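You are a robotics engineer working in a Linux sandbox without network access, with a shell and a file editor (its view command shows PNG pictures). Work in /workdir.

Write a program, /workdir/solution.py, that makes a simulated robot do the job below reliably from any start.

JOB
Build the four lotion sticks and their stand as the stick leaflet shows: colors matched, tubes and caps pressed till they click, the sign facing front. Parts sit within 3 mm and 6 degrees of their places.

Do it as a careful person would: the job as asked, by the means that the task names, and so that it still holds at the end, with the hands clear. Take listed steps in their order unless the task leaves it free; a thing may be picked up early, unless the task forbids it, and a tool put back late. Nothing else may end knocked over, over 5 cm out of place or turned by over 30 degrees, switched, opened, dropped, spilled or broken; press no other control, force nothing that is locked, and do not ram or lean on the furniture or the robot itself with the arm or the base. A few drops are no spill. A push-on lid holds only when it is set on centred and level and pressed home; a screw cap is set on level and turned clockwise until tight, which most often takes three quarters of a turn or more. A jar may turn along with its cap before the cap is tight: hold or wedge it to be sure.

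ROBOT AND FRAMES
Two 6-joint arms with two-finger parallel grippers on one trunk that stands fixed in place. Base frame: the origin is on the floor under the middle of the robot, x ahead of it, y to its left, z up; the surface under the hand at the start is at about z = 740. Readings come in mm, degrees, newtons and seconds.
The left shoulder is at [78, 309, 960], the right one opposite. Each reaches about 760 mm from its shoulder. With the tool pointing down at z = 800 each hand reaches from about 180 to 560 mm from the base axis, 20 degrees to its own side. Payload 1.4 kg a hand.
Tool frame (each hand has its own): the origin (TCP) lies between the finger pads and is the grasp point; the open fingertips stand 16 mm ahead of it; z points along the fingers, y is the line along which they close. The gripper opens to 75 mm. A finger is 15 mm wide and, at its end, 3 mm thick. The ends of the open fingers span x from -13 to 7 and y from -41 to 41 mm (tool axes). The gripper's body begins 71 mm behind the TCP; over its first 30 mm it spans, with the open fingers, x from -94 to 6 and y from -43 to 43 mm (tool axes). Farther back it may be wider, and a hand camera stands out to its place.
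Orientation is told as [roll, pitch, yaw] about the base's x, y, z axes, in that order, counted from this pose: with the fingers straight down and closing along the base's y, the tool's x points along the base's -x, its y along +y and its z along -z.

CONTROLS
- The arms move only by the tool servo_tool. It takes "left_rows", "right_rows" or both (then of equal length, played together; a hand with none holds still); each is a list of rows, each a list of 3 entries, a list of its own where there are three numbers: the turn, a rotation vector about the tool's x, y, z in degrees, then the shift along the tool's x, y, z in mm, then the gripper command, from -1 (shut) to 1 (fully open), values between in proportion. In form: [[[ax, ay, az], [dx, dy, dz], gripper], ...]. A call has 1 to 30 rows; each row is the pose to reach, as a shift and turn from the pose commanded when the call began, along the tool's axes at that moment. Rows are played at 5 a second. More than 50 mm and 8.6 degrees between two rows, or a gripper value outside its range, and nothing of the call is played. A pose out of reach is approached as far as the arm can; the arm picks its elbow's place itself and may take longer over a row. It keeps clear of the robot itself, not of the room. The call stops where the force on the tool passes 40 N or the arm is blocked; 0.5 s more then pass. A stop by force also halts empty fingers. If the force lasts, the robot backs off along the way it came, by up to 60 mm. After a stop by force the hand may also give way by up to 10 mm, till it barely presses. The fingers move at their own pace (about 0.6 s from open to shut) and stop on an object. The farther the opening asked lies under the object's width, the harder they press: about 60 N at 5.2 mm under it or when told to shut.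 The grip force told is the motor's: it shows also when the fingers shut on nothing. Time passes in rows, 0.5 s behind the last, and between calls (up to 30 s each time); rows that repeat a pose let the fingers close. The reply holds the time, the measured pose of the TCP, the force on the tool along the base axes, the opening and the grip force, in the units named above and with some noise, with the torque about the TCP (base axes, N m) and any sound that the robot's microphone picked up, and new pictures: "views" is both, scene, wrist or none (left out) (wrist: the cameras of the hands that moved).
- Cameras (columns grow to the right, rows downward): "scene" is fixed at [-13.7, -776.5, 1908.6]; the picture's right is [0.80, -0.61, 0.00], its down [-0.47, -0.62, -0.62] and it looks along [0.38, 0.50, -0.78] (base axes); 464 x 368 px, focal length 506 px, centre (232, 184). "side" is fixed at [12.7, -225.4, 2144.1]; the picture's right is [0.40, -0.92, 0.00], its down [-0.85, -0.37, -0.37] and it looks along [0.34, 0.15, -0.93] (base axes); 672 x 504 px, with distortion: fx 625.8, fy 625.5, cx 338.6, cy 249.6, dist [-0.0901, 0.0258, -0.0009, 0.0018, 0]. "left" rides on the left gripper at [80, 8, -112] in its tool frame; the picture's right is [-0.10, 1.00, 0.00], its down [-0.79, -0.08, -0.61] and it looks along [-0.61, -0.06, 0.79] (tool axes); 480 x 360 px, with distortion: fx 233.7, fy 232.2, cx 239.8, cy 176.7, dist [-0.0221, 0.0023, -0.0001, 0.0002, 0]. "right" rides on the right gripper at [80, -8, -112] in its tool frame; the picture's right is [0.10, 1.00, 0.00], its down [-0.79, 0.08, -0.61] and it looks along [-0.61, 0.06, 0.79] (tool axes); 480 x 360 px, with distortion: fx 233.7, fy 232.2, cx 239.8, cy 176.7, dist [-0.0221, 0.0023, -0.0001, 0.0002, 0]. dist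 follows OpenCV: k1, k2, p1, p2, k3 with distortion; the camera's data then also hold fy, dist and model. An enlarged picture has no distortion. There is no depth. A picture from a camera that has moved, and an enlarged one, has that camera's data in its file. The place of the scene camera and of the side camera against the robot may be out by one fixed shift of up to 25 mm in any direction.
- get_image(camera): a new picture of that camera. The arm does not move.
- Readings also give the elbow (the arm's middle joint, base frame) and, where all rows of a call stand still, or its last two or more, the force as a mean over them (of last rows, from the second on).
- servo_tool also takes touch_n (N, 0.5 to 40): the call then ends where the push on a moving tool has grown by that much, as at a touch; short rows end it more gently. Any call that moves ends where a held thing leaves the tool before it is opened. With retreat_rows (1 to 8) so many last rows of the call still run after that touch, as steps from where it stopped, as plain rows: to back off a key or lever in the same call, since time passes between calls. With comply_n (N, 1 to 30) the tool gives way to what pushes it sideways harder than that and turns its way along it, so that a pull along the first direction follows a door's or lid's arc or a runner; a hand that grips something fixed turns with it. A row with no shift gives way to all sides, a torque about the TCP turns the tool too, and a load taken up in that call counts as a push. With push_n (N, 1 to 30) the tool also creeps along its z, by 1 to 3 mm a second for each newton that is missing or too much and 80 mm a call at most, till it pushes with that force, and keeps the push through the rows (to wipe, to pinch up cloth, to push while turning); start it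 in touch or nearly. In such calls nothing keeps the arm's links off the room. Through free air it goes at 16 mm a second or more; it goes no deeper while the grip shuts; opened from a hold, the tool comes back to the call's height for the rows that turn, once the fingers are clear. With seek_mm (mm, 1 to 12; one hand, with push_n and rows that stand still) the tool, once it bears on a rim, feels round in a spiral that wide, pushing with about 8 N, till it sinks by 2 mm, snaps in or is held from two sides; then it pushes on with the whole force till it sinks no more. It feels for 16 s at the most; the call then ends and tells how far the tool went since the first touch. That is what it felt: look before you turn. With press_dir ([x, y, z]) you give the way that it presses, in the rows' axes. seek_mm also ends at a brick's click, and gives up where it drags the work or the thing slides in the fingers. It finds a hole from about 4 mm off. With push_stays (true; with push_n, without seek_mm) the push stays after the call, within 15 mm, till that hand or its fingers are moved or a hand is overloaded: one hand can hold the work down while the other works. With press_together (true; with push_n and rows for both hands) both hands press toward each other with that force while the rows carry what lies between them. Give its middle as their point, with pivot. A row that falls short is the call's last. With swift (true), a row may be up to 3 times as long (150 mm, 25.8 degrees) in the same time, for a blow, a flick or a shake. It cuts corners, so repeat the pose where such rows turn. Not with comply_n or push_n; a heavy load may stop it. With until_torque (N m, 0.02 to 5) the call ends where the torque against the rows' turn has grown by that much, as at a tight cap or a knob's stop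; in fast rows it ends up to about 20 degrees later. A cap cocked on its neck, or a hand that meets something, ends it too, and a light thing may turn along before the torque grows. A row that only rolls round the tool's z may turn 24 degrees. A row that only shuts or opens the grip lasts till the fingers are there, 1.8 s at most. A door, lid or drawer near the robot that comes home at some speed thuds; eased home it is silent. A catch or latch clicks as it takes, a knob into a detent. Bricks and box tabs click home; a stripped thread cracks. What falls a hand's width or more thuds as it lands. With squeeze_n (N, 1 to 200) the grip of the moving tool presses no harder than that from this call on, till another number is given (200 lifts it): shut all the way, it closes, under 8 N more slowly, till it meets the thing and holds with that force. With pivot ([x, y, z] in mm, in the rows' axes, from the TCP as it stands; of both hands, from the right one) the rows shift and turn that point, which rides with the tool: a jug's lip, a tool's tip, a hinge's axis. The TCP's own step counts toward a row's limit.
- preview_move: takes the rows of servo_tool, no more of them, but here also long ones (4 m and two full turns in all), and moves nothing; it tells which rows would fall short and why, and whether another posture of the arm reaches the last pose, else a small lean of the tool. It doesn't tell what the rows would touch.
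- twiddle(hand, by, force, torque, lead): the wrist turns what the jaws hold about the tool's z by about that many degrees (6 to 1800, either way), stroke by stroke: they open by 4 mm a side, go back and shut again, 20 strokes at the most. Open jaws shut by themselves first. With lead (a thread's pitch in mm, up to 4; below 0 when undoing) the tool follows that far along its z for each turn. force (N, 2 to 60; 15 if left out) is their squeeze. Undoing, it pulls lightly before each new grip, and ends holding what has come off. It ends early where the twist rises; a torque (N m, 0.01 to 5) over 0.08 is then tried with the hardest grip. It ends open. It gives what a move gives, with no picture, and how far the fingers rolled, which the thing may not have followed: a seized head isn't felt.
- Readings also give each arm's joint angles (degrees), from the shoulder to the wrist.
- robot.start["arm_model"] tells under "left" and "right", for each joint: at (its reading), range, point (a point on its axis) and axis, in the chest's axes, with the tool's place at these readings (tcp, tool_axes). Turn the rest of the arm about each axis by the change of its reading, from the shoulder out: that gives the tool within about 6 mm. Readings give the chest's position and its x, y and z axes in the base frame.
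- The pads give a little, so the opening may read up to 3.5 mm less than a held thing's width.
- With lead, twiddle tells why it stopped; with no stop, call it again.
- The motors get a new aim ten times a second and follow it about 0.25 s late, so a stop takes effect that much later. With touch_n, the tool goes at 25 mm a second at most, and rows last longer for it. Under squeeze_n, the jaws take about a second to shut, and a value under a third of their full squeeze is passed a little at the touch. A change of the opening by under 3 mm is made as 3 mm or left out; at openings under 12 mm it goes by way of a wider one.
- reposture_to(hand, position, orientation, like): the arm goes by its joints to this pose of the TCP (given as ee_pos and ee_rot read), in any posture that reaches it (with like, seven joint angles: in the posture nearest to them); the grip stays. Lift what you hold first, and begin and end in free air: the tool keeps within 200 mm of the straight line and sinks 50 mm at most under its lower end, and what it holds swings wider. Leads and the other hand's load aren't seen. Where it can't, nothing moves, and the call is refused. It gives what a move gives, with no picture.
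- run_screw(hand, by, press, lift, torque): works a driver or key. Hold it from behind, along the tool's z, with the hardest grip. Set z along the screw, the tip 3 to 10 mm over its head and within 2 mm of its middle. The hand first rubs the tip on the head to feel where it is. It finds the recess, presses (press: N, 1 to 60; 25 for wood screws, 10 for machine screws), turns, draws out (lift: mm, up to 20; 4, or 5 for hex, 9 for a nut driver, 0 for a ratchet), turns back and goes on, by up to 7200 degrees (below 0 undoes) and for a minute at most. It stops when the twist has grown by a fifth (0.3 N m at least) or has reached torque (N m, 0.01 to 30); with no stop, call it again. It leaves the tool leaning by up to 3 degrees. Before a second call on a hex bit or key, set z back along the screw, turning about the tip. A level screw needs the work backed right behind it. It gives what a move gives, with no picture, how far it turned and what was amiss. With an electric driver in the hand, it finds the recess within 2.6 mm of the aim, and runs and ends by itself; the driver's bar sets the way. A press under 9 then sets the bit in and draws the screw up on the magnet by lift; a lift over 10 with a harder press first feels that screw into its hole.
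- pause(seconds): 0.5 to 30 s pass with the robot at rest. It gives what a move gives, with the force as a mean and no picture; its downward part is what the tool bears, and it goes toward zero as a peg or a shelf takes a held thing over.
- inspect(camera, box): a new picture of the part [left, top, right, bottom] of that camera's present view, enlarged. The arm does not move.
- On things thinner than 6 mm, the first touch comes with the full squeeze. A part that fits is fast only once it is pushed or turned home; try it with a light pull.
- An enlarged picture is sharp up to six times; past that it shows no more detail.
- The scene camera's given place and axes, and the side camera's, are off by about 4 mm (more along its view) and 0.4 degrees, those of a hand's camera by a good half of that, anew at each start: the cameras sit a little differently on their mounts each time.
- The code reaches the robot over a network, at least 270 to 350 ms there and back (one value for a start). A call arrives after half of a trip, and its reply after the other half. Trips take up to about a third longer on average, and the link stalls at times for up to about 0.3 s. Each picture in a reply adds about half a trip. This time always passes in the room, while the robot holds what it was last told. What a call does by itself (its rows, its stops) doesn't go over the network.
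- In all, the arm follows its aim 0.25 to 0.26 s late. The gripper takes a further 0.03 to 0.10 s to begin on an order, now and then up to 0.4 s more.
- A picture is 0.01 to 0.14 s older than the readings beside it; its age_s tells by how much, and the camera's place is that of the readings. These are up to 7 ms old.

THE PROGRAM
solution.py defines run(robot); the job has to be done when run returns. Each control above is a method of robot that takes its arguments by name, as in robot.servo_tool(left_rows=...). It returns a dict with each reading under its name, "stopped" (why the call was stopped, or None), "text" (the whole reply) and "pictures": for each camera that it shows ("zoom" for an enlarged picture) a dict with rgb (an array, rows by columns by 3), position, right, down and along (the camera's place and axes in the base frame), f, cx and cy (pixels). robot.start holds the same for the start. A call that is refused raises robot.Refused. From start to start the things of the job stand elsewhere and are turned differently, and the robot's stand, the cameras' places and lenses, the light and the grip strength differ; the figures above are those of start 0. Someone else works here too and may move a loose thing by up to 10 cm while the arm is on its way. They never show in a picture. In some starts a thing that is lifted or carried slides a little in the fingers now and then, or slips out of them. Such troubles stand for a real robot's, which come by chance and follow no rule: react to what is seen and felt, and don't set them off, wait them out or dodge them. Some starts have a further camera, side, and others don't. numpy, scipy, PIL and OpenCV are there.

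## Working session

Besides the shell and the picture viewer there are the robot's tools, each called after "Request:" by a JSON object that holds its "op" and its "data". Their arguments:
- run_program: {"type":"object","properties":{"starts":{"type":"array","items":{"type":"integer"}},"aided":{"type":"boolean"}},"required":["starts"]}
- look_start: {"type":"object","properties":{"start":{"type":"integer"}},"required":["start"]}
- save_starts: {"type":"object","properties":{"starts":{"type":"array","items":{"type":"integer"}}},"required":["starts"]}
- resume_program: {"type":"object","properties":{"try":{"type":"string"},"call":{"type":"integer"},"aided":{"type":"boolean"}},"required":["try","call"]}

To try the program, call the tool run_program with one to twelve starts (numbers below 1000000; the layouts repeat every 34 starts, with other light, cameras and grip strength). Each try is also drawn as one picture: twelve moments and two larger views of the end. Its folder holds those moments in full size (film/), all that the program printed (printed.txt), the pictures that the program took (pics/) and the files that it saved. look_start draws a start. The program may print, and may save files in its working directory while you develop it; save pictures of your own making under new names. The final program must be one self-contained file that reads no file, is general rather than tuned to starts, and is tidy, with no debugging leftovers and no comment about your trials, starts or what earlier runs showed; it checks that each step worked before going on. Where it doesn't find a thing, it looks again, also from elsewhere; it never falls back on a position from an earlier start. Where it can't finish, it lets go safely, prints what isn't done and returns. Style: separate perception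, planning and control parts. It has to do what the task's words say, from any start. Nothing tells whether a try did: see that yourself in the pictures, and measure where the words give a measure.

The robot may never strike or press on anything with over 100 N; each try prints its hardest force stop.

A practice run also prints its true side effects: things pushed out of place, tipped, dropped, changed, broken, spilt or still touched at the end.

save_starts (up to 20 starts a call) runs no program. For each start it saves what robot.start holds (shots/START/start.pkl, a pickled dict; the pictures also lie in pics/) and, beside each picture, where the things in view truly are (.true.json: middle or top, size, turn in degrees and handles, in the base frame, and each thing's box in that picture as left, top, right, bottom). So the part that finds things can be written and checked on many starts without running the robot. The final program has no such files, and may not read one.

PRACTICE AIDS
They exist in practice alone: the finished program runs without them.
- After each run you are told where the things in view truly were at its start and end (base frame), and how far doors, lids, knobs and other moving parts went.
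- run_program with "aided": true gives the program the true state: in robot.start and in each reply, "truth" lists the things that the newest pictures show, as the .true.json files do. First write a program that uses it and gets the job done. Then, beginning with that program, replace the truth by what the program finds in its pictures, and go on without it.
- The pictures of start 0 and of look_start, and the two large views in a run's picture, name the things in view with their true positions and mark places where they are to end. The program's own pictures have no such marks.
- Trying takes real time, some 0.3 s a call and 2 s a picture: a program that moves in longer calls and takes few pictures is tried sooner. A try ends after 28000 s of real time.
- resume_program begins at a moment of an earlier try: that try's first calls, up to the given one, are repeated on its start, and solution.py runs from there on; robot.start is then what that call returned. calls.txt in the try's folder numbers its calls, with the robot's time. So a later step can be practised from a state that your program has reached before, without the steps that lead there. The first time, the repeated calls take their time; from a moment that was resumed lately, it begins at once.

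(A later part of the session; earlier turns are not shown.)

```bash
cd /workdir && ls && wc -l src/*.py dev/*.py tools/* && cat src/00*.py src/10_geometry.py src/15_kinematics.py src/20_shapes.py
```

```text
__pycache__
dev
pics
runs
shots
solution.py
src
start0
tools
   100 src/10_geometry.py
    69 src/15_kinematics.py
   260 src/20_shapes.py
   178 src/30_vision.py
    76 src/32_search.py
   276 src/35_world.py
   120 src/40_planning.py
   180 src/42_handling.py
   114 src/50_control.py
   119 src/55_looking.py
    70 src/60_building.py
    57 dev/base0.py
    24 dev/e1.py
    31 dev/e2.py
    31 dev/e3.py
    12 dev/e4.py
     4 dev/e5.py
    33 dev/e6.py
    13 dev/e7.py
    16 dev/e8.py
    70 dev/hooks.py
    48 dev/x.py
    73 tools/lib.py
     2 tools/mk.sh
    14 tools/mont.py
    28 tools/simworld.py
  2018 total
import functools
import itertools
from collections import namedtuple

import cv2
import numpy as np
from scipy.linalg import block_diag
from scipy.sparse import coo_matrix
from scipy.sparse.csgraph import dijkstra
from scipy.spatial import ConvexHull, cKDTree
from scipy.spatial.transform import Rotation

# ======================================================================================
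# Geometry: poses are 4 x 4 matrices, lengths are in mm, angles in degrees
# ======================================================================================

X, Y, Z = np.eye(3)


def shift(*offset):
    pose = np.eye(4)
    pose[:3, 3] = offset[0] if len(offset) == 1 else offset
    return pose


def turn(vector):
    """The rotation by a rotation vector."""
    pose = np.eye(4)
    pose[:3, :3] = cv2.Rodrigues(np.radians(np.asarray(vector, float)))[0]
    return pose


def turn_of(pose):
    skew = np.array([pose[2, 1] - pose[1, 2], pose[0, 2] - pose[2, 0], pose[1, 0] - pose[0, 1]])
    angle = np.arctan2(length(skew), np.trace(pose[:3, :3]) - 1)
    if angle > 3:
        return Rotation.from_matrix(pose[:3, :3]).as_rotvec(degrees=True)
    return skew * np.degrees(angle) / (length(skew) + 1e-15)


def inverse(pose):
    result = np.eye(4)
    result[:3, :3] = pose[:3, :3].T
    result[:3, 3] = -pose[:3, :3].T @ pose[:3, 3]
    return result


def apply(pose, points):
    return np.asarray(points, float) @ pose[:3, :3].T + pose[:3, 3]


def nudge(pose, step, pivot=None):
    """The pose shifted by step[:3] and turned by step[3:] about its origin (outer axes)."""
    pivot = pose[:3, 3] if pivot is None else pivot
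    return shift(pivot + step[:3]) @ turn(step[3:]) @ shift(-pivot) @ pose


def difference(goal, pose):
    """The step that nudges pose to goal."""
    return np.r_[goal[:3, 3] - pose[:3, 3], turn_of(goal @ inverse(pose))]


def cross(a, b):
    return a[..., [1, 2, 0]] * b[..., [2, 0, 1]] - a[..., [2, 0, 1]] * b[..., [1, 2, 0]]


def lever(offset):
    """How a body's step (shift, turn) shows at a point `offset` away from the centre of the turn."""
    slopes = np.eye(6)
    slopes[:3, 3:] = np.radians(cross(np.eye(3), offset)).T
    return slopes


def unit(vectors):
    return vectors / (np.linalg.norm(vectors, axis=-1, keepdims=True) + 1e-12)


def length(vector):
    return float(np.linalg.norm(vector))


def wrap(angle):
    return (angle + 180.0) % 360.0 - 180.0


def bearing(vector):
    return float(np.degrees(np.arctan2(vector[1], vector[0])))


def lean(pose):
    """The angle between a pose's z axis and the vertical."""
    return float(np.degrees(np.arccos(np.clip(pose[2, 2], -1, 1))))


def standing(x, y, z, yaw=0.0):
    return shift(x, y, z) @ turn(Z * yaw)


def yaw_of(pose):
    return bearing(pose[:3, 0])


# ======================================================================================
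# Kinematics
# ======================================================================================

DOWN = np.diag([-1.0, 1.0, -1.0, 1.0])
JOINTS = [0, 1, 3, 4, 5, 6]
WRIST = np.array([0.0, 0.0, -166.0])


def tool_pose(position, heading, tilt=0.0, roll=0.0):
    """Fingers down, then tilted forward towards the heading, then rolled about themselves."""
    return shift(position) @ turn(Z * heading) @ turn(-Y * tilt) @ turn(Z * roll) @ DOWN


class Chain:
    """The joints of one arm."""

    def __init__(self, model, chest):
        self.rest = np.array(model["at"], float)[JOINTS]
        self.limits = np.array(model["range"], float)[JOINTS]
        self.points = apply(chest, np.array(model["point"], float)[JOINTS])
        self.axes = unit(np.array(model["axis"], float)[JOINTS] @ chest[:3, :3].T)
        tool = shift(model["tcp"])
        tool[:3, :3] = Rotation.from_matrix(np.array(model["tool_axes"]).T).as_matrix()
        self.tool = chest @ tool
        self.foot = self.points[0]

    def forward(self, angles):
        """The tool's pose, and the axis and a point of each joint."""
        pose, axes, points = np.eye(4), np.zeros((6, 3)), np.zeros((6, 3))
        for k, (axis, point) in enumerate(zip(self.axes, self.points)):
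            axes[k], points[k] = pose[:3, :3] @ axis, pose[:3, :3] @ point + pose[:3, 3]
            joint = turn(axis * (angles[k] - self.rest[k]))
            joint[:3, 3] = point - joint[:3, :3] @ point
            pose = pose @ joint
        return pose @ self.tool, axes, points

    def jacobian(self, angles, at):
        """How a point that rides with the tool shifts and turns for a degree of each joint."""
        _, axes, points = self.forward(angles)
        return np.vstack([np.radians(cross(axes, at - points)).T, axes.T])

    def refine(self, goal, angles, offsets=0.0):
        """The readings near `angles` that reach a pose when the joints are off by `offsets`, or None."""
        angles, scale = np.array(angles, float), np.array([1, 1, 1, 3, 3, 3])
        for _ in range(18):
            pose, axes, points = self.forward(angles + offsets)
            error = difference(goal, pose) * scale
            if length(error) < 0.02:
                return angles
            slopes = np.vstack([np.radians(cross(axes, pose[:3, 3] - points)).T, 3 * axes.T])
            step = np.linalg.solve(slopes.T @ slopes + 0.01 * np.eye(6), slopes.T @ error)
            angles = np.clip(angles + step * min(1, 35 / abs(step).max()), *self.limits.T)
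        return None

    def solve(self, goal, offsets=0.0):
        """The readings that reach a pose, or None."""
        angles = np.array([self.axes[0, 2] * bearing(apply(goal, WRIST) - self.foot), 30, 85, 50, 90, 0])
        pose, axes, _ = self.forward(angles)
        rest = inverse(pose) @ goal
        roll = bearing((rest[0, 0] + rest[1, 1], rest[1, 0] - rest[0, 1]))
        angles[5] = np.clip(roll * axes[5] @ pose[:3, 2], *self.limits[5])
        return self.refine(goal, angles, offsets)

    def slack(self, angles):
        """How far the joints are from their ends and the elbow from being stretched."""
        return min((angles - self.limits[:, 0]).min(), (self.limits[:, 1] - angles).min(), (angles[2] - 18) / 2)

# ======================================================================================
# Perception 1: what the things look like
# ======================================================================================

TABLE_Z = 740.0
TRAY_Z = 745.0
COLOURS = ("purple", "green", "orange", "blue")

# Typical RGB of each material, lit from above and in shade, and how much its gloss varies its colour.
MATERIALS = {
    "purple": ((140, 106, 195), (40, 35, 57), 0.35),
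    "green": ((84, 150, 84), (30, 50, 33), 0.35),
    "orange": ((225, 135, 62), (64, 41, 21), 0.35),
    "blue": ((72, 132, 205), (24, 41, 59), 0.35),
    "pale purple": ((190, 176, 218), (77, 74, 92), 0.2),
    "pale green": ((180, 218, 162), (79, 98, 69), 0.2),
    "pale orange": ((221, 192, 136), (94, 80, 54), 0.2),
    "pale blue": ((161, 199, 219), (73, 95, 106), 0.2),
    "wood": ((175, 140, 90), (53, 48, 30), 0.25),
    "paper": ((205, 210, 195), (65, 69, 61), 0.2),
    "grey": ((170, 180, 178), (65, 71, 68), 0.2),
    "tray": ((157, 176, 178), (83, 92, 93), 0.2),
    "mat": ((115, 146, 130), (62, 80, 71), 0.2),
}
MATERIAL = {name: index for index, name in enumerate(MATERIALS)}
HOLE = len(MATERIALS)
ANYTHING = HOLE + 1

# Points on visible edges: `across` leads from the `inner` material to the `outer` one, and
# `fade` is +1 where the outer side is the darker one, -1 where it is the lighter one.
Contour = namedtuple("Contour", "points along across inner outer fade")


def pick(contour, which):
    return Contour(*(field[which] for field in contour))


class Shape:
    """A rigid model: edges between faces, round walls, and convex solids that hide things."""

    SPACING = 2.0

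    def __init__(self):
        self.edges = []
        self.walls = []
        self.hulls = []
        self.skin = np.zeros((0, 3))

    def solid(self, points):
        points = np.array(points, float)
        hull = ConvexHull(points)
        self.hulls.append(hull.equations[np.unique(hull.equations.round(3), axis=0, return_index=True)[1]])
        skin = np.vstack([points, self.skin] + [np.linspace(a, b, int(length(a - b) / 6) + 2)
                                                for face in hull.simplices
                                                for a, b in itertools.combinations(points[face], 2)])
        self.skin = skin[np.unique(np.round(skin / 5), axis=0, return_index=True)[1]]
        self.middle = (skin.min(0) + skin.max(0)) / 2
        self.radius = np.linalg.norm(skin - self.middle, axis=1).max()
        return self

    def block(self, low, high):
        return self.solid(list(itertools.product(*zip(low, high))))

    def edge(self, points, along, normals, materials, across=None, convex=True, faint=False):
        first, second = (np.broadcast_to(n, points.shape) for n in normals)
        if across is None:
            across = unit(second - first) * (1 if convex else -1)
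        fields = [points, along, across, first, second,
                  [MATERIAL.get(m, m) for m in materials] + [convex + 2 * faint]]
        self.edges.append(np.hstack([np.broadcast_to(f, points.shape) for f in fields]))

    def line(self, start, end, normals, materials, across=None, margin=1.0):
        start, end = np.array(start, float), np.array(end, float)
        along = unit(end - start)
        count = max(2, int(length(end - start) / self.SPACING), min(int(1.5 * length(end - start)), 24))
        points = np.linspace(start + margin * along, end - margin * along, count)
        self.edge(points, along, normals, materials, across)

    def ring(self, radius):
        angles = np.linspace(0, 2 * np.pi, max(12, int(2 * np.pi * radius / 1.5)), endpoint=False)
        outward = np.stack([np.cos(angles), np.sin(angles), 0 * angles], 1)
        return outward, np.cross(Z, outward)

    def patch(self, middle, half_a, half_b, materials):
        """A flat rectangle of one material in another, facing along half_a x half_b."""
        middle, half_a, half_b = (np.array(v, float) for v in (middle, half_a, half_b))
        normal = unit(np.cross(half_a, half_b))
        for out, side in ((half_a, half_b), (-half_a, half_b), (half_b, half_a), (-half_b, half_a)):
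            self.line(middle + out - side, middle + out + side, (normal, normal), materials, unit(out))

    def box(self, low, high, material):
        bounds = np.array([low, high], float)
        for a, b in itertools.combinations(range(3), 2):
            for i, j in itertools.product((0, 1), repeat=2):
                start, end = bounds.copy()
                start[a] = end[a] = bounds[i, a]
                start[b] = end[b] = bounds[j, b]
                normals = (np.eye(3)[a] * (2 * i - 1), np.eye(3)[b] * (2 * j - 1))
                self.line(start, end, normals, (material, material))
        return self.block(low, high)

    def lathe(self, profile, faint=()):
        """A turned part from (radius, height, material from there on), bottom to top.

        Rims at the heights `faint` show only where they are part of the outline.
        """
        corners = np.array([point[:2] for point in profile], float)
        steps = unit(np.diff(corners, axis=0))
        normals = np.stack([steps[:, 1], -steps[:, 0]], 1)
        for k in range(1, len(profile) - 1):
            outward, along = self.ring(corners[k, 0])
            faces = [outward * n[0] + Z * n[1] for n in normals[k - 1:k + 1]]
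            across = unit(outward * (steps[k - 1, 0] + steps[k, 0]) + Z * (steps[k - 1, 1] + steps[k, 1]))
            self.edge(outward * corners[k, 0] + Z * corners[k, 1], along, faces,
                      (profile[k - 1][2], profile[k][2]), across, steps[k] @ normals[k - 1] < 1e-6,
                      corners[k, 1] in faint)
        for (r0, z0, material), (r1, z1, _) in zip(profile, profile[1:]):
            if r0 == r1 and z1 > z0:
                self.walls.append((r0, z0, z1, MATERIAL[material]))
                outward = self.ring(4.0)[0]
                self.solid(np.vstack([outward * r0 + Z * z0, outward * r0 + Z * z1]))
        return self

    def contour(self, eye, up):
        """The edges seen from `eye`; `eye` and the direction `up` are in the shape's axes."""
        if len(self.edges) > 1:
            self.edges = [np.vstack(self.edges)]
        points, along, across, first, second, kind = np.split(self.edges[0], 6, axis=1)
        sight = unit(eye - points)
        sees_first, sees_second = (sight * first).sum(1) > 0.03, (sight * second).sum(1) > 0.03
        both = sees_first & sees_second & (kind[:, 2] < 2)
        outline = (sees_first ^ sees_second) & (kind[:, 2] % 2 > 0)
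        fade = np.where(both, np.maximum(first @ up, 0) - np.maximum(second @ up, 0), 0)
        alike = kind[:, 0] == kind[:, 1]
        parts = [pick(Contour(points, along, np.where(both[:, None], across, unit(first + second)),
                              np.where(sees_first, kind[:, 0], kind[:, 1]).astype(int),
                              np.where(both, kind[:, 1], ANYTHING).astype(int),
                              np.where(alike, np.sign(fade), 0)),
                      outline | (both & (~alike | (abs(fade) > 0.5))))]
        distance = length(eye[:2])
        for radius, low, high, material in self.walls:
            if distance > radius + 1:
                heights = np.linspace(low + 0.7, high - 0.7, max(2, int((high - low) / 1.5)))[:, None]
                ones = np.ones(len(heights), int)
                for side in (-1, 1):
                    angle = np.arctan2(eye[1], eye[0]) + side * np.arccos(radius / distance)
                    outward = np.outer(ones, [np.cos(angle), np.sin(angle), 0])
                    parts.append(Contour(outward * radius + Z * heights, np.outer(ones, Z), outward,
                                         ones * material, ones * ANYTHING, ones * 0.0))
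        contour = Contour(*map(np.concatenate, zip(*parts)))
        return pick(contour, ~self.hides(contour.points, eye, -0.2))

    def hides(self, points, eye, margin):
        """Which points this shape, grown by the margin, hides from the eye."""
        hidden = np.zeros(len(points), bool)
        sight = unit(eye - points)
        near = np.flatnonzero(np.linalg.norm(cross(self.middle - points, sight), axis=1)
                              < self.radius + 2 * abs(margin))
        for planes in self.hulls if len(near) else ():
            height = points[near] @ planes[:, :3].T + planes[:, 3] - margin
            rate = sight[near] @ planes[:, :3].T
            reach = -height / np.where(abs(rate) < 1e-9, 1e-9, rate)
            enter = np.where(rate <= -1e-9, reach, -np.inf).max(1)
            leave = np.where(rate > -1e-9, reach, np.inf).min(1)
            hidden[near] |= (enter < leave) & (leave > max(0.0, 4 * margin))
        return hidden

    def gap(self, points):
        """About the distance of each point from the shape, below 0 inside it."""
        return np.min([(points @ p[:, :3].T + p[:, 3]).max(1) for p in self.hulls], axis=0)


# The stand's axes: x along the row of wells from purple to blue, y to the back, z from its foot.
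STAND_TOP = 30.0
WELL_DEPTH = 6.0
SOCKET_DEPTH = 20.0
WELLS = {colour: np.array([58.0 * k - 87.0, -12.0]) for k, colour in enumerate(COLOURS)}
SOCKETS = (np.array([-100.0, 35.0]), np.array([100.0, 35.0]))


def stand_shape(top=STAND_TOP, well=15.8, socket=8.5, strip=0.3, label=27.2):
    shape = Shape().box((-130, -55, 0), (130, 55, top), "wood")
    outward, along = shape.ring(well)
    for colour, (x, y) in WELLS.items():
        shape.edge(outward * well + (x, y, top), along, (Z, Z), ("wood", ANYTHING), -outward)
        for side in (-1, 1):
            end = np.array([x + side * label, -42, top + strip])
            shape.line(end - 8.5 * Y, end + 8.5 * Y, (Z, Z), (colour, ANYTHING), side * X)
    for x, y in SOCKETS:
        shape.patch((x, y, top), X * socket, Y * socket, (HOLE, "wood"))
    return shape


def tray_shape(a=145.0, b=137.0, h=9.0):
    shape = Shape().block((-a, -b, 0), (a, b, TRAY_Z - TABLE_Z))
    for out, side in ((X * a, Y * b), (-X * a, Y * b), (Y * b, X * a), (-Y * b, X * a)):
        shape.line(out - side + Z * h, out + side + Z * h, (Z, Z), ("tray", "mat"), unit(out), 15)
        shape.block(out - side, out + side - 7 * unit(out) + Z * h)
    return shape


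def dial_shape(c, r=15.0, h=16.0, rb=11.5, hb=23.0, ch=0.9, rs=2.7, hs=51.0, top=55.0):
    return Shape().lathe([(0, 0, c), (r, 0, c), (r, h, c), (rb, h, c), (rb, hb - ch, c), (rb - ch, hb, c),
                          (rs, hb, c), (rs, hs, c), (1.0, top, c), (0, top, c)], [top])


def tube_shape(c, r=15.2, z1=9.5, z2=31.5, hn=42.0, rn=13.5, ri=12.55, h=52.0):
    return Shape().lathe([(0, 0, HOLE), (ri, 0, c), (r, 0, c), (r, z1, "paper"), (r, z2, c), (r, hn, c),
                          (rn, hn, c), (rn, h, c), (ri, h, HOLE), (0, h, HOLE)], [hn, h])


def refill_shape(c, r=11.6, z1=10.3, h=57.3):
    c = "pale " + c
    return Shape().lathe([(0, 0, "grey"), (r, 0, "grey"), (r, z1, c), (r, h, c), (0, h, c)])


def cap_shape(c, r=16.0, ch=1.4, ri=14.0, h=30.0):
    return Shape().lathe([(0, 0, HOLE), (ri, 0, c), (r, 0, c), (r, h - ch, c), (r - ch, h, c), (0, h, c)])


def post_shape(a=8.0, h=150.0, slot=2.6, floor=95.0, back=0.0):
    """The slot opens towards +x."""
    shape = Shape().box((-a, -a, 0), (a, a, h), "wood")
    shape.patch((a, 0, (h + floor) / 2), Y * slot, Z * (h - floor) / 2, (HOLE, "wood"))
    shape.patch(((a + back) / 2, 0, h), X * (a - back) / 2, Y * slot, (HOLE, "wood"))
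    return shape


def sign_shape(a=99.0, t=2.0, h=60.0, strip=10.0):
    """The text faces -y."""
    shape = Shape().block((-a, -t, 0), (a, t, h))
    shape.line((-a, -t, strip), (a, -t, strip), (-Y, -Y), ("wood", "paper"), Z)
    shape.line((-a, -t, h), (a, -t, h), (-Y, Z), ("paper", "wood"))
    shape.line((-a, t, h), (a, t, h), (Y, Z), ("wood", "wood"))
    for side in (-1, 1):
        shape.line((-a, side * t, 0), (a, side * t, 0), (side * Y, -Z), ("wood", "wood"))
        shape.line((side * a, t, 0), (side * a, t, h), (Y, side * X), ("wood", "wood"))
        for low, high, face in ((0, strip, "wood"), (strip, h, "paper")):
            shape.line((side * a, -t, low), (side * a, -t, high), (-Y, side * X), (face, "wood"))
    return shape


# The middle of the pads in the tool's axes.
PAD = np.array([-2.0, 0.0, 6.0])
# Sections of a finger: place along the tool's z, extent along x, thickness.
FINGER = ((16, -6, 5, 3), (0, -14, 6, 5), (-15, -28, 6, 8.5), (-30, -48, 6, 14), (-48, -88, 6, 22), (-66, -88, 6, 26))


@functools.lru_cache(None)
def hand_shape(opening):
    shape = Shape().block((-90, -48, -100), (-4, 48, -58)).block((-80, -35, -230), (-10, 35, -100))
    for side in (-1, 1):
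        for sections in zip(FINGER, FINGER[1:]):
            shape.solid([(x, side * (opening / 2 + y), z) for z, back, front, thick in sections
                         for x in (back, front) for y in (0, thick)])
    return shape


CAMERA_ARM = Shape().block((-15, -20, -135), (97, 20, -98))cat: 'src/00*.py': No such file or directory
```

```bash
cd /workdir && cat src/30_vision.py src/32_search.py
```

```text
# ======================================================================================
# Perception 2: fitting shapes to pictures
# ======================================================================================


def tone(rgb):
    """Colours as (red against green, blue against green, brightness), all logarithmic."""
    level = np.log(np.maximum(np.asarray(rgb, np.float32), 0) + 10)
    red, green, blue = level[..., 0], level[..., 1], level[..., 2]
    return np.stack([red - green, blue - green, (red + green + blue) / 3], -1)


TONES = tone([material[:2] for material in MATERIALS.values()])
GLOSS = np.array([material[2] for material in MATERIALS.values()], np.float32)
NEUTRAL = np.float32([-0.06, -0.02])
GLARE = tone((255, 255, 255))[2]
WARM, BOUNCE = np.float32([0.4, -0.92]), 0.25


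def likeness(tones, material, bounce=0.0):
    """How well colours suit a material, 0 to 1; the brightness counts for little.

    `bounce` is how far light thrown back by wood may tint the shaded sides.
    """
    known = np.minimum(material, HOLE - 1)
    lit, shaded, light = TONES[known, 0], TONES[known, 1], tones[..., 2]
    blend = np.clip((light - lit[..., 2]) / (shaded - lit)[..., 2], 0, 1)[..., None]
    glare = np.clip((light - GLARE) / 0.2 + 1, 0, 1)
    expected = ((lit + blend * (shaded - lit))[..., :2] - NEUTRAL) * (1 - glare[..., None])
    vivid = np.linalg.norm(expected, axis=-1)
    hue = (expected + 1e-4) / np.linalg.norm(expected + 1e-4, axis=-1, keepdims=True)
    off = tones[..., :2] - NEUTRAL - expected
    off = off - np.clip(off @ WARM, 0, bounce * np.minimum(1, 2 * blend[..., 0]))[..., None] * WARM
    noise = 0.035 + 0.1 * glare + 0.05 * np.clip(4.0 - light, 0, 1)
    paler = (off * hue).sum(-1) / (noise + GLOSS[known] * vivid)
    other = (off[..., 0] * hue[..., 1] - off[..., 1] * hue[..., 0]) / (noise + 0.12 * vivid)
    odd = np.maximum(0, np.maximum(shaded[..., 2] - 0.5 - light, light - lit[..., 2] - 0.4)) / 0.25
    return np.where(np.asarray(material) >= HOLE, 1, np.exp(-0.5 * (paler ** 2 + other ** 2 + odd ** 2)))


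class View:
    """A picture with its lens and the camera's pose as the robot tells it."""

    def __init__(self, picture, gain=(1.0, 1.0, 1.0)):
        balanced = np.minimum(picture["rgb"] * np.float32(gain) / min(gain), 255, dtype=np.float32)
        self.rgb = cv2.GaussianBlur(balanced, (0, 0), 0.6)
        self.size = np.array(self.rgb.shape[1::-1])
        self.focal = np.array([picture["f"], picture.get("fy", picture["f"])], float)
        self.centre = np.array([picture["cx"], picture["cy"]], float) - 0.5
        self.dist = np.array(picture.get("dist", np.zeros(5)), float)
        self.pose = shift(picture["position"])
        axes = np.stack([picture["right"], picture["down"], picture["along"]], 1)
        self.pose[:3, :3] = Rotation.from_matrix(axes).as_matrix()
        self.maps = {}

    def pixels(self, points):
        """Where points given in the camera's axes show."""
        depth = np.maximum(points[..., 2], 1.0)
        x, y = np.clip(points[..., 0] / depth, -1.6, 1.6), np.clip(points[..., 1] / depth, -1.6, 1.6)
        k1, k2, p1, p2, k3 = self.dist
        r2 = x * x + y * y
        radial = 1 + r2 * (k1 + r2 * (k2 + r2 * k3))
        bent = np.stack([x * radial + 2 * p1 * x * y + p2 * (r2 + 2 * x * x),
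                         y * radial + 2 * p2 * x * y + p1 * (r2 + 2 * y * y)], -1)
        return bent * self.focal + self.centre

    def rays(self, pixels):
        flat = ((np.asarray(pixels, float) - self.centre) / self.focal).reshape(-1, 1, 2)
        straight = cv2.undistortPoints(flat, np.eye(3), self.dist)[:, 0]
        return np.hstack([straight, np.ones((len(straight), 1))])

    def shows(self, pixels, margin=3):
        return ((pixels >= margin) & (pixels <= self.size - 1 - margin)).all(-1)

    def sample(self, pixels):
        return cv2.remap(self.rgb, pixels.astype(np.float32), None, cv2.INTER_LINEAR,
                         borderMode=cv2.BORDER_REPLICATE)

    def map(self, material):
        if material not in self.maps:
            self.maps[material] = likeness(tone(self.rgb), material).astype(np.float32)
        return self.maps[material]


def visible_contour(view, shape, pose, up, others):
    """A shape's edges in a view, and what share of all they are; poses and `up` are in the camera's axes."""
    contour = shape.contour(inverse(pose)[:3, 3], pose[:3, :3].T @ up)
    points = apply(pose, contour.points)
    keep = view.shows(view.pixels(points)) & (points[:, 2] > 20)
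    for other, where in others:
        back = inverse(where)
        keep[keep] = ~other.hides(apply(back, points[keep]), back[:3, 3], 1.0)
    return pick(contour, keep), keep.sum() / max(1, len(keep))


def trace(view, contour, pose):
    """The pixels of a contour, its normals in the picture, and each point's share of its length."""
    pixels, ahead, beside = (view.pixels(apply(pose, contour.points + 0.1 * step))
                             for step in (0, contour.along, contour.across))
    normals = unit((ahead - pixels)[:, ::-1] * (1, -1))
    normals *= np.sign(((beside - pixels) * normals).sum(1))[:, None]
    return pixels, normals, np.minimum(1.0, np.linalg.norm(ahead - pixels, axis=1) * 5)


def edge_candidates(view, contour, pixels, normals, reach, count=4):
    """For each contour point, the offsets of the edges near it and how well they suit it."""
    side = 8
    steps = np.arange(-2 * int(reach) - side, 2 * int(reach) + side + 1) * 0.5
    lines = pixels[:, None] + steps[None, :, None] * normals[:, None]
    beside = (normals[:, ::-1] * (1, -1))[:, None]
    profile = (view.sample(lines - beside) + view.sample(lines) + view.sample(lines + beside)) / 3

    def moved(values, by):
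        return values[:, side + by:values.shape[1] - side + by]

    before, peak, after = (np.linalg.norm(moved(profile, k + 2) - moved(profile, k - 2), axis=2) for k in (-1, 0, 1))
    contrast = peak / (moved(profile, 0).mean(2) + 30)
    weight = (peak >= before) & (peak > after) & view.shows(moved(lines, 0), 2)
    weight = weight * contrast ** 2 / (contrast ** 2 + 0.08 ** 2)
    tones, second = tone(profile), contour.outer[:, None]
    inner, outer = likeness(tones, contour.inner[:, None], BOUNCE), likeness(tones, second, BOUNCE)
    darker = moved(tones[..., 2], -4) - moved(tones[..., 2], 4)
    weight *= np.maximum(moved(inner, -4), moved(inner, -8)) * np.maximum(moved(outer, 4), moved(outer, 8))
    weight *= np.where(second == ANYTHING, 1 - 0.7 * moved(inner, 6) * np.exp(-(darker / 0.4) ** 2), 1)
    fade = contour.fade[:, None] + (second == HOLE) - (contour.inner[:, None] == HOLE) * 1.0
    weight *= np.where(fade == 0, 1, np.clip(darker * fade / 0.1, 0, 1))
    offsets = steps[side:-side] + 0.25 * (before - after) / np.minimum(before - 2 * peak + after, -1e-6)
    best = np.argsort(-weight, axis=1)[:, :count]
    return np.take_along_axis(offsets, best, 1), np.take_along_axis(weight, best, 1)


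# `support` tells for each shape what share of its visible contour lies on fitting edges,
# and `seen` what share of its contour is visible.
Fit = namedtuple("Fit", "values covariance support seen")
Layer = namedtuple("Layer", "view shape pose up")


def fit_shapes(layers_of, spread, hidden_by=(), reach=8, start=None):
    """Finds the values for which the layers, layers_of(values), lie on the pictures' edges.

    `spread` is the values' covariance about zero before looking. The shapes of one view hide each
    other; `hidden_by` lists further (shape, pose in the camera's axes) that only hide.
    """
    spread = np.asarray(spread, float)
    prior = np.linalg.inv(np.diag(spread ** 2) if spread.ndim == 1 else spread)
    values = np.zeros(len(prior)) if start is None else np.array(start, float)
    for radius in (reach, max(4, reach / 2), 3, 2):
        layers = layers_of(values)
        moved = [layers_of(values + 0.01 * step) for step in np.eye(len(values))]
        rows, seen = [], np.zeros(len(layers))
        for k, layer in enumerate(layers):
            others = [(o.shape, o.pose) for o in layers if o is not layer and o.view is layer.view]
            contour, seen[k] = visible_contour(*layer, others + list(hidden_by))
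            if len(contour.points):
                pixels, normals, share = trace(layer.view, contour, layer.pose)
                slopes = [0 * share if np.array_equal(m[k].pose, layer.pose) else
                          ((layer.view.pixels(apply(m[k].pose, contour.points)) - pixels) * normals).sum(1) / 0.01
                          for m in moved]
                rows.append((np.stack(slopes, 1), *edge_candidates(layer.view, contour, pixels, normals, radius),
                             share, np.full(len(share), k)))
        if not rows:
            return Fit(values, np.linalg.inv(prior), seen, seen)
        slopes, offsets, suits, share, owner = map(np.concatenate, zip(*rows))
        step = np.zeros(len(values))
        for width in np.geomspace(radius / 2, max(0.6, radius / 5), 6):
            pull = suits * np.exp(-0.5 * ((offsets - (slopes @ step)[:, None]) / width) ** 2)
            target = (pull * offsets).sum(1) / (pull.sum(1) + 1e-9)
            trust = pull.sum(1) / (pull.sum(1) + 0.15)
            weight = trust * share / (2.0 + width ** 2)
            information = slopes.T @ (slopes * weight[:, None]) + prior
            step = np.linalg.solve(information, slopes.T @ (weight * target) - prior @ values)
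        values = values + step
    close = suits * np.exp(-0.5 * (offsets - (slopes @ step)[:, None]) ** 2)
    support = np.bincount(owner, share * np.minimum(1, close.max(1) / 0.3), len(layers))
    support = support / (np.bincount(owner, share, len(layers)) + 6)
    return Fit(values, np.linalg.inv(information), support, seen)



def edge_map(view, inner, outer, direction, slack):
    """Where an edge from one material to another, in one of 16 directions, lies within `slack` pixels."""
    key = (inner, outer, direction, slack)
    if key not in view.maps:
        if "slopes" not in view.maps:
            scale = 4 * (view.rgb.mean(2, keepdims=True) + 30)
            across, down = (cv2.Sobel(view.rgb, -1, *order) / scale for order in ((1, 0), (0, 1)))
            view.maps["slopes"] = [(a * b).sum(2) for a, b in ((across, across), (across, down), (down, down))]
        xx, xy, yy = view.maps["slopes"]
        c, s = np.float32([np.cos(direction * np.pi / 8), np.sin(direction * np.pi / 8)])
        squared = np.maximum(0, c * c * xx + 2 * c * s * xy + s * s * yy - 4 * (s * s * xx - 2 * c * s * xy + c * c * yy))
        edges = squared / (squared + 0.08 ** 2)
        for material, by in ((inner, 2.5), (outer, -2.5)):
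            if material < HOLE:
                edges *= np.minimum(1, 2 * np.roll(view.map(material), (round(by * s), round(by * c)), (0, 1)))
        view.maps[key] = cv2.blur(cv2.dilate(edges, np.ones((slack + 1,) * 2, np.uint8)), (slack + 1,) * 2)
    return view.maps[key]


def slide(view, shape, pose, up, hidden_by, span):
    """The shift in the picture, up to `span` pixels, that best lays a shape on edges, and its score."""
    contour, seen = visible_contour(view, shape, pose, up, hidden_by)
    if len(contour.points) < 12:
        return np.zeros(2), 0.0
    contour = pick(contour, slice(None, None, 1 + len(contour.points) // 150))
    pixels, normals, share = trace(view, contour, pose)
    slack = int(np.clip(2 * round(np.ptp(pixels, axis=0).max() / 80), 2, 8))
    count = int(np.clip(span / slack, 1, 12))
    shifts = np.array(list(itertools.product(np.linspace(-span, span, 2 * count + 1), repeat=2)))
    places = np.clip(np.round(pixels[:, None] + shifts), 0, view.size - 1).astype(int)
    directions = np.round(np.arctan2(normals[:, 1], normals[:, 0]) * 8 / np.pi).astype(int) % 16
    scores = sum(weight * edge_map(view, *kind, slack)[place[:, 1], place[:, 0]]
                 for weight, place, *kind in zip(share, places, contour.inner, contour.outer, directions))
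    return shifts[scores.argmax()], scores.max() / (share.sum() + 3) * min(1.0, 0.3 + seen)


def search(view, camera, shape, material, rests, allowed, hidden_by, taken):
    """Guesses (score, pose), best first, for a shape that rests in one of the poses `rests`.

    Each patch of its main material is tried with each way of resting; `allowed` tells which places
    count, and `taken` lists the points of other things of that material.
    """
    back, eye, up = inverse(camera), camera[:3, 3], camera[2, :3]

    def placed(rest, pixel):
        middle, ray = apply(rest, shape.middle), camera[:3, :3] @ view.rays(pixel)[0]
        return shift(eye + ray * (middle[2] - eye[2]) / min(ray[2], -0.05) - middle) @ rest

    ground = [1.2 * view.map(MATERIAL[name]) for name in ("tray", "mat") if MATERIAL[name] != material]
    mask = np.uint8(view.map(material) > np.maximum(0.25, np.max(ground, axis=0)))
    for points in (apply(back, points) for points in taken):
        if points[:, 2].min() > 20:
            outline = cv2.convexHull(np.int32(np.round(view.pixels(points))))
            cv2.polylines(cv2.fillConvexPoly(mask, outline, 0), [outline], True, 0, 5)
    mask = cv2.morphologyEx(mask, cv2.MORPH_OPEN, np.ones((2, 2), np.uint8))
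    _, _, stats, centres = cv2.connectedComponentsWithStats(mask)
    patches = []
    for (_, _, width, height, area), centre in zip(stats[1:], centres[1:]):
        middle = apply(placed(rests[0], centre), shape.middle)
        size = shape.radius * view.focal[0] / max(apply(back, middle)[2], 30)
        if area > max(8, 0.008 * size ** 2) and allowed(middle, shape.radius):
            patches.append((area, centre, size, max(width, height)))
    guesses = []
    for _, centre, size, extent in sorted(patches, key=lambda patch: -patch[0])[:8]:
        for rest in rests:
            offset, score = slide(view, shape, back @ placed(rest, centre), up, hidden_by, max(0.6 * size, 0.4 * extent))
            guesses.append((score, rest, centre + offset, size))
    results = []
    for _, rest, pixel, size in sorted(guesses, key=lambda guess: -guess[0])[:12]:
        offset, score = slide(view, shape, back @ placed(rest, pixel), up, hidden_by, max(3, 0.12 * size))
        pose = placed(rest, pixel + offset)
        if allowed(apply(pose, shape.middle), 0):
            results.append((score, pose))
    return sorted(results, key=lambda result: -result[0])
```

```bash
cd /workdir && cat src/35_world.py
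```

```text
# ======================================================================================
# Perception 3: where the things are, and where the hands truly are
# ======================================================================================

# Spreads of a pose (x, y, z and the turns about them) for a thing that has just been ...
SPOTTED = (25, 25, 0.2, 0.2, 0.2, 8)
SHIFTED = (4, 4, 0.1, 0.1, 0.1, 2)
TOUCHED = (0.6, 0.6, 0.05, 0.05, 0.05, 0.3)
SEATED = (0.7, 0.7, 1.5, 1.2, 1.2, 2)
GRIPPED = (2, 0.15, 2, 0.4, 3, 0.4)
CARRIED = (1, 0.03, 1, 0.1, 1.5, 0.1)
SLID = (4, 0.1, 6, 0.3, 10, 0.3)


class Belief:
    """The covariance of one Kalman filter over the errors of both arms and the places of all things."""

    def __init__(self):
        self.covariance = np.zeros((0, 0))

    def allot(self, spread):
        block = slice(len(self.covariance), len(self.covariance) + len(spread))
        self.covariance = block_diag(self.covariance, np.diag(np.square(spread)))
        return block

    def forget(self, block, keep=0.0):
        self.covariance[block] *= keep
        self.covariance[:, block] *= keep

    def loosen(self, block, root):
        self.covariance[block, block] += root @ root.T

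    def widen(self, block, slopes):
        """Slopes by a block of the state as slopes by the whole state."""
        whole = np.zeros((len(slopes), len(self.covariance)))
        whole[:, block] = slopes
        return whole

    def learn(self, slopes, before, values, after):
        """The step of the state once slopes @ state, of covariance `before`, is found to be `values`."""
        gain = np.linalg.solve(before, slopes @ self.covariance).T
        self.covariance += gain @ (after - before) @ gain.T
        self.covariance = (self.covariance + self.covariance.T) / 2
        return gain @ values


class Thing:
    """`place` is a thing's pose on its carrier, which is an arm, the stand, or None for the table."""

    def __init__(self, name, kind, shape, material, belief, colour=None):
        self.name, self.kind, self.shape, self.colour = name, kind, shape, colour
        self.material, self.belief = MATERIAL[material], belief
        self.block = belief.allot(SPOTTED)
        self.carrier = self.place = None
        self.built = False

    @property
    def pose(self):
        return self.carrier.pose @ self.place if self.carrier else self.place

    @property
    def middle(self):
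        return apply(self.pose, self.shape.middle)

    @property
    def skin(self):
        return apply(self.pose, self.shape.skin)

    def put(self, pose, spread, carrier=None):
        self.carrier, self.place = carrier, inverse(carrier.pose) @ pose if carrier else pose
        self.belief.forget(self.block)
        self.loosen(spread)

    def lose(self):
        self.carrier = self.place = None
        self.built = False

    def loosen(self, spread):
        """Allows for a further move; a held thing turns about the pads, any other about its foot."""
        arm = self.place[:3, 3] - PAD if isinstance(self.carrier, Arm) else np.zeros(3)
        self.belief.loosen(self.block, lever(arm) * spread)

    def slopes(self):
        """How the thing shifts and turns with the filter's state."""
        if not self.carrier:
            return self.belief.widen(self.block, np.eye(6))
        frame = self.carrier.pose
        return (self.belief.widen(self.block, block_diag(frame[:3, :3], frame[:3, :3]))
                + lever(self.pose[:3, 3] - frame[:3, 3]) @ self.carrier.slopes())


class Arm:
    """An arm's readings, their errors, and from both the tool's true `pose`.

    The errors are those of the joints, of the arm's foot, a drift that changes as the arm moves,
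    and the camera's seat.
    """

    BENT, FOOT, DRIFT, SEAT = slice(0, 6), slice(6, 9), slice(9, 15), slice(15, 21)
    SPREAD = np.repeat([1.5, 2.5, 12, 1.0, 0.25, 1.8, 0.2], 3)
    BACKLASH = np.repeat([0.3, 0.06], 3)

    def __init__(self, name, start, picture, belief):
        self.name, self.belief = name, belief
        self.side = 1 if name == "left" else -1
        chest = shift(start["chest position"])
        chest[:3, :3] = Rotation.from_matrix(np.array(start["chest axes"]).T).as_matrix()
        self.chain = Chain(start["arm_model"][name], chest)
        self.errors = np.zeros(len(self.SPREAD))
        self.block = belief.allot(self.SPREAD)
        self.angles = self.held = None
        self.gain = np.ones(3)
        self.read(start)
        self.lens = View(picture)
        self.mount = inverse(self.reading) @ self.lens.pose

    def read(self, reply):
        self.reading = shift(reply[f"{self.name}_ee_pos"]) @ DOWN
        angles = Rotation.from_euler("xyz", reply[f"{self.name}_ee_rot"], degrees=True)
        self.reading[:3, :3] = angles.as_matrix() @ self.reading[:3, :3]
        self.opening = reply[f"{self.name}_gripper_width"]
        told = np.array(reply[f"{self.name}_joint angles"], float)[JOINTS]
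        exact = self.chain.refine(self.reading, told)
        before, self.angles = self.angles, told if exact is None else exact
        if before is not None:
            keep = np.exp(-length(self.angles - before) / 60)
            self.errors[self.DRIFT] *= keep
            drift = slice(self.block.start + self.DRIFT.start, self.block.start + self.DRIFT.stop)
            self.belief.forget(drift, keep)
            self.belief.loosen(drift, np.diag(self.SPREAD[self.DRIFT] * np.sqrt(1 - keep ** 2) + self.BACKLASH))
        self.pose = self.pose_at(self.angles)

    def correct(self, step):
        self.errors += step
        self.pose = self.pose_at(self.angles)

    def pose_at(self, angles):
        bent = self.chain.forward(angles + self.errors[self.BENT])[0]
        return nudge(shift(self.errors[self.FOOT]) @ bent, self.errors[self.DRIFT])

    def angles_for(self, pose, near=None):
        goal = shift(-self.errors[self.FOOT]) @ nudge(pose, -self.errors[self.DRIFT])
        if near is None:
            return self.chain.solve(goal, self.errors[self.BENT])
        return self.chain.refine(goal, near, self.errors[self.BENT])

    @property
    def camera(self):
        return self.pose @ nudge(self.mount, self.errors[self.SEAT])

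    def slopes(self):
        """How the tool shifts and turns with the filter's state."""
        joints = self.chain.jacobian(self.angles + self.errors[self.BENT], self.pose[:3, 3] - self.errors[self.FOOT])
        return self.belief.widen(self.block, np.hstack([joints, np.eye(6)[:, :3], np.eye(6), np.zeros((6, 6))]))

    def camera_slopes(self):
        seat = np.hstack([np.zeros((6, self.SEAT.start)), block_diag(self.pose[:3, :3], self.pose[:3, :3])])
        return lever(self.camera[:3, 3] - self.pose[:3, 3]) @ self.slopes() + self.belief.widen(self.block, seat)

    @property
    def hand(self):
        return hand_shape(round(self.opening)), self.pose


class World:
    def __init__(self, start, pictures):
        self.belief = Belief()
        self.arms = [Arm(name, start, pictures[name], self.belief) for name in ("left", "right")]
        self.things = []
        self.stand = self.add("stand", "stand", stand_shape(), "wood")
        self.trays = [self.add(f"{arm.name} tray", "tray", tray_shape(), "tray") for arm in self.arms]
        self.parts = {kind: [self.add(f"{colour} {kind}", kind, make(colour), shade + colour, colour)
                             for colour in COLOURS]
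                      for kind, make, shade in (("dial", dial_shape, ""), ("tube", tube_shape, ""),
                                                ("refill", refill_shape, "pale "), ("cap", cap_shape, ""))}
        self.parts["post"] = [self.add(f"{order} post", "post", post_shape(), "wood") for order in ("first", "second")]
        self.parts["sign"] = [self.add("sign", "sign", sign_shape(), "wood")]

    def add(self, name, kind, shape, material, colour=None):
        self.things.append(Thing(name, kind, shape, material, self.belief, colour))
        return self.things[-1]

    def known(self):
        return [thing for thing in self.things if thing.place is not None]

    def other(self, arm):
        return self.arms[arm is self.arms[0]]

    def floor(self, point):
        """The height of the tray or table under a point."""
        for tray in self.trays:
            if tray.place is not None and tray.shape.gap(apply(inverse(tray.pose), [(*point[:2], TABLE_Z + 2)]))[0] < 0:
                return TRAY_Z
        return TABLE_Z

    def in_the_way(self, camera, but=()):
        """Everything that can hide things from a camera, in that camera's axes."""
        bodies = [arm.hand for arm in self.arms]
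        bodies += [(thing.shape, thing.pose) for thing in self.known() if thing not in but and thing.kind != "tray"]
        return [(shape, inverse(camera) @ pose) for shape, pose in bodies]

    def neighbours(self, arm, view, target, most=7):
        """The stand and the parts nearest to a thing, as far as a picture shows them."""
        back = inverse(arm.camera)
        things = [thing for thing in self.known() if thing is not target and thing.kind != "tray"
                  and 30 < apply(back, thing.middle)[2] < 500
                  and view.shows(view.pixels(apply(back, thing.skin))).mean() > (0.05 if thing is self.stand else 0.3)]
        return sorted(things, key=lambda thing: (thing is not self.stand, length(thing.middle - target.middle)))[:most]

    def match(self, arm, view, things):
        """Fits the things and the camera to a picture, led by the first thing; learns nothing yet."""
        camera, poses = arm.camera, [thing.pose for thing in things]
        slopes = np.vstack([arm.camera_slopes()] + [thing.slopes() for thing in things])
        noise = [model_noise(thing.shape, thing.middle - camera[:3, 3]) for thing in things]
        before = slopes @ self.belief.covariance @ slopes.T + block_diag(CAMERA_NOISE, *noise)

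        def layers_of(values):
            back = inverse(nudge(camera, values[:6]))
            return [Layer(view, thing.shape, back @ nudge(pose, step), back[:3, 2])
                    for thing, pose, step in zip(things, poses, values[6:].reshape(-1, 6))]

        return Match(things, slopes, before, align_shapes(layers_of, before, self.in_the_way(camera, things)))

    def accept(self, match):
        step = self.belief.learn(match.slopes, match.before, match.fit.values, match.fit.covariance)
        for arm in self.arms:
            arm.correct(step[arm.block])
        for thing in self.known():
            thing.place = nudge(thing.place, step[thing.block])

    def measure(self, arm, view, target):
        """Refines a thing, its neighbours and the arm's errors from a picture.

        Returns the things that were seen, or none if that thing isn't there.
        """
        match = self.match(arm, view, [target] + self.neighbours(arm, view, target))
        good = [thing for thing, support in zip(match.things, match.fit.support) if thing is target or support > FITS]
        if len(good) < len(match.things):
            match = self.match(arm, view, good)
        if match.fit.support[0] <= FITS:
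            return []
        self.accept(match)
        return good


Match = namedtuple("Match", "things slopes before fit")
FITS = 0.5
CAMERA_NOISE = np.diag(np.repeat([0.1, 0.04], 3) ** 2)


def model_noise(shape, sight):
    """The covariance of what a fit gets wrong because the model isn't quite the thing."""
    return block_diag(0.1 ** 2 * np.eye(3) + 0.003 ** 2 * np.outer(sight, sight),
                      np.degrees(0.15 / shape.radius) ** 2 * np.eye(3))


def align_shapes(layers_of, covariance, hidden_by):
    """Like fit_shapes, but first slides the picture of the first shape as far as it may be off."""
    def pixel(values):
        layer = layers_of(values)[0]
        return layer.view.pixels(apply(layer.pose, layer.shape.middle))

    start = np.zeros(len(covariance))
    centre = pixel(start)
    slopes = np.zeros((2, len(start)))
    slopes[:, :12] = np.stack([(pixel(0.01 * step) - centre) / 0.01 for step in np.eye(len(start))[:12]], 1)
    spread = slopes @ covariance @ slopes.T + np.eye(2)
    span = min(3 * np.sqrt(np.linalg.eigvalsh(spread)[-1]), 90)
    while span > 5:
        first, *others = layers_of(start)
        offset, _ = slide(*first, hidden_by + [(other.shape, other.pose) for other in others], span)
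        start = start + covariance @ slopes.T @ np.linalg.solve(spread, offset)
        span /= 6
    return fit_shapes(layers_of, covariance, hidden_by, 10, start)
```

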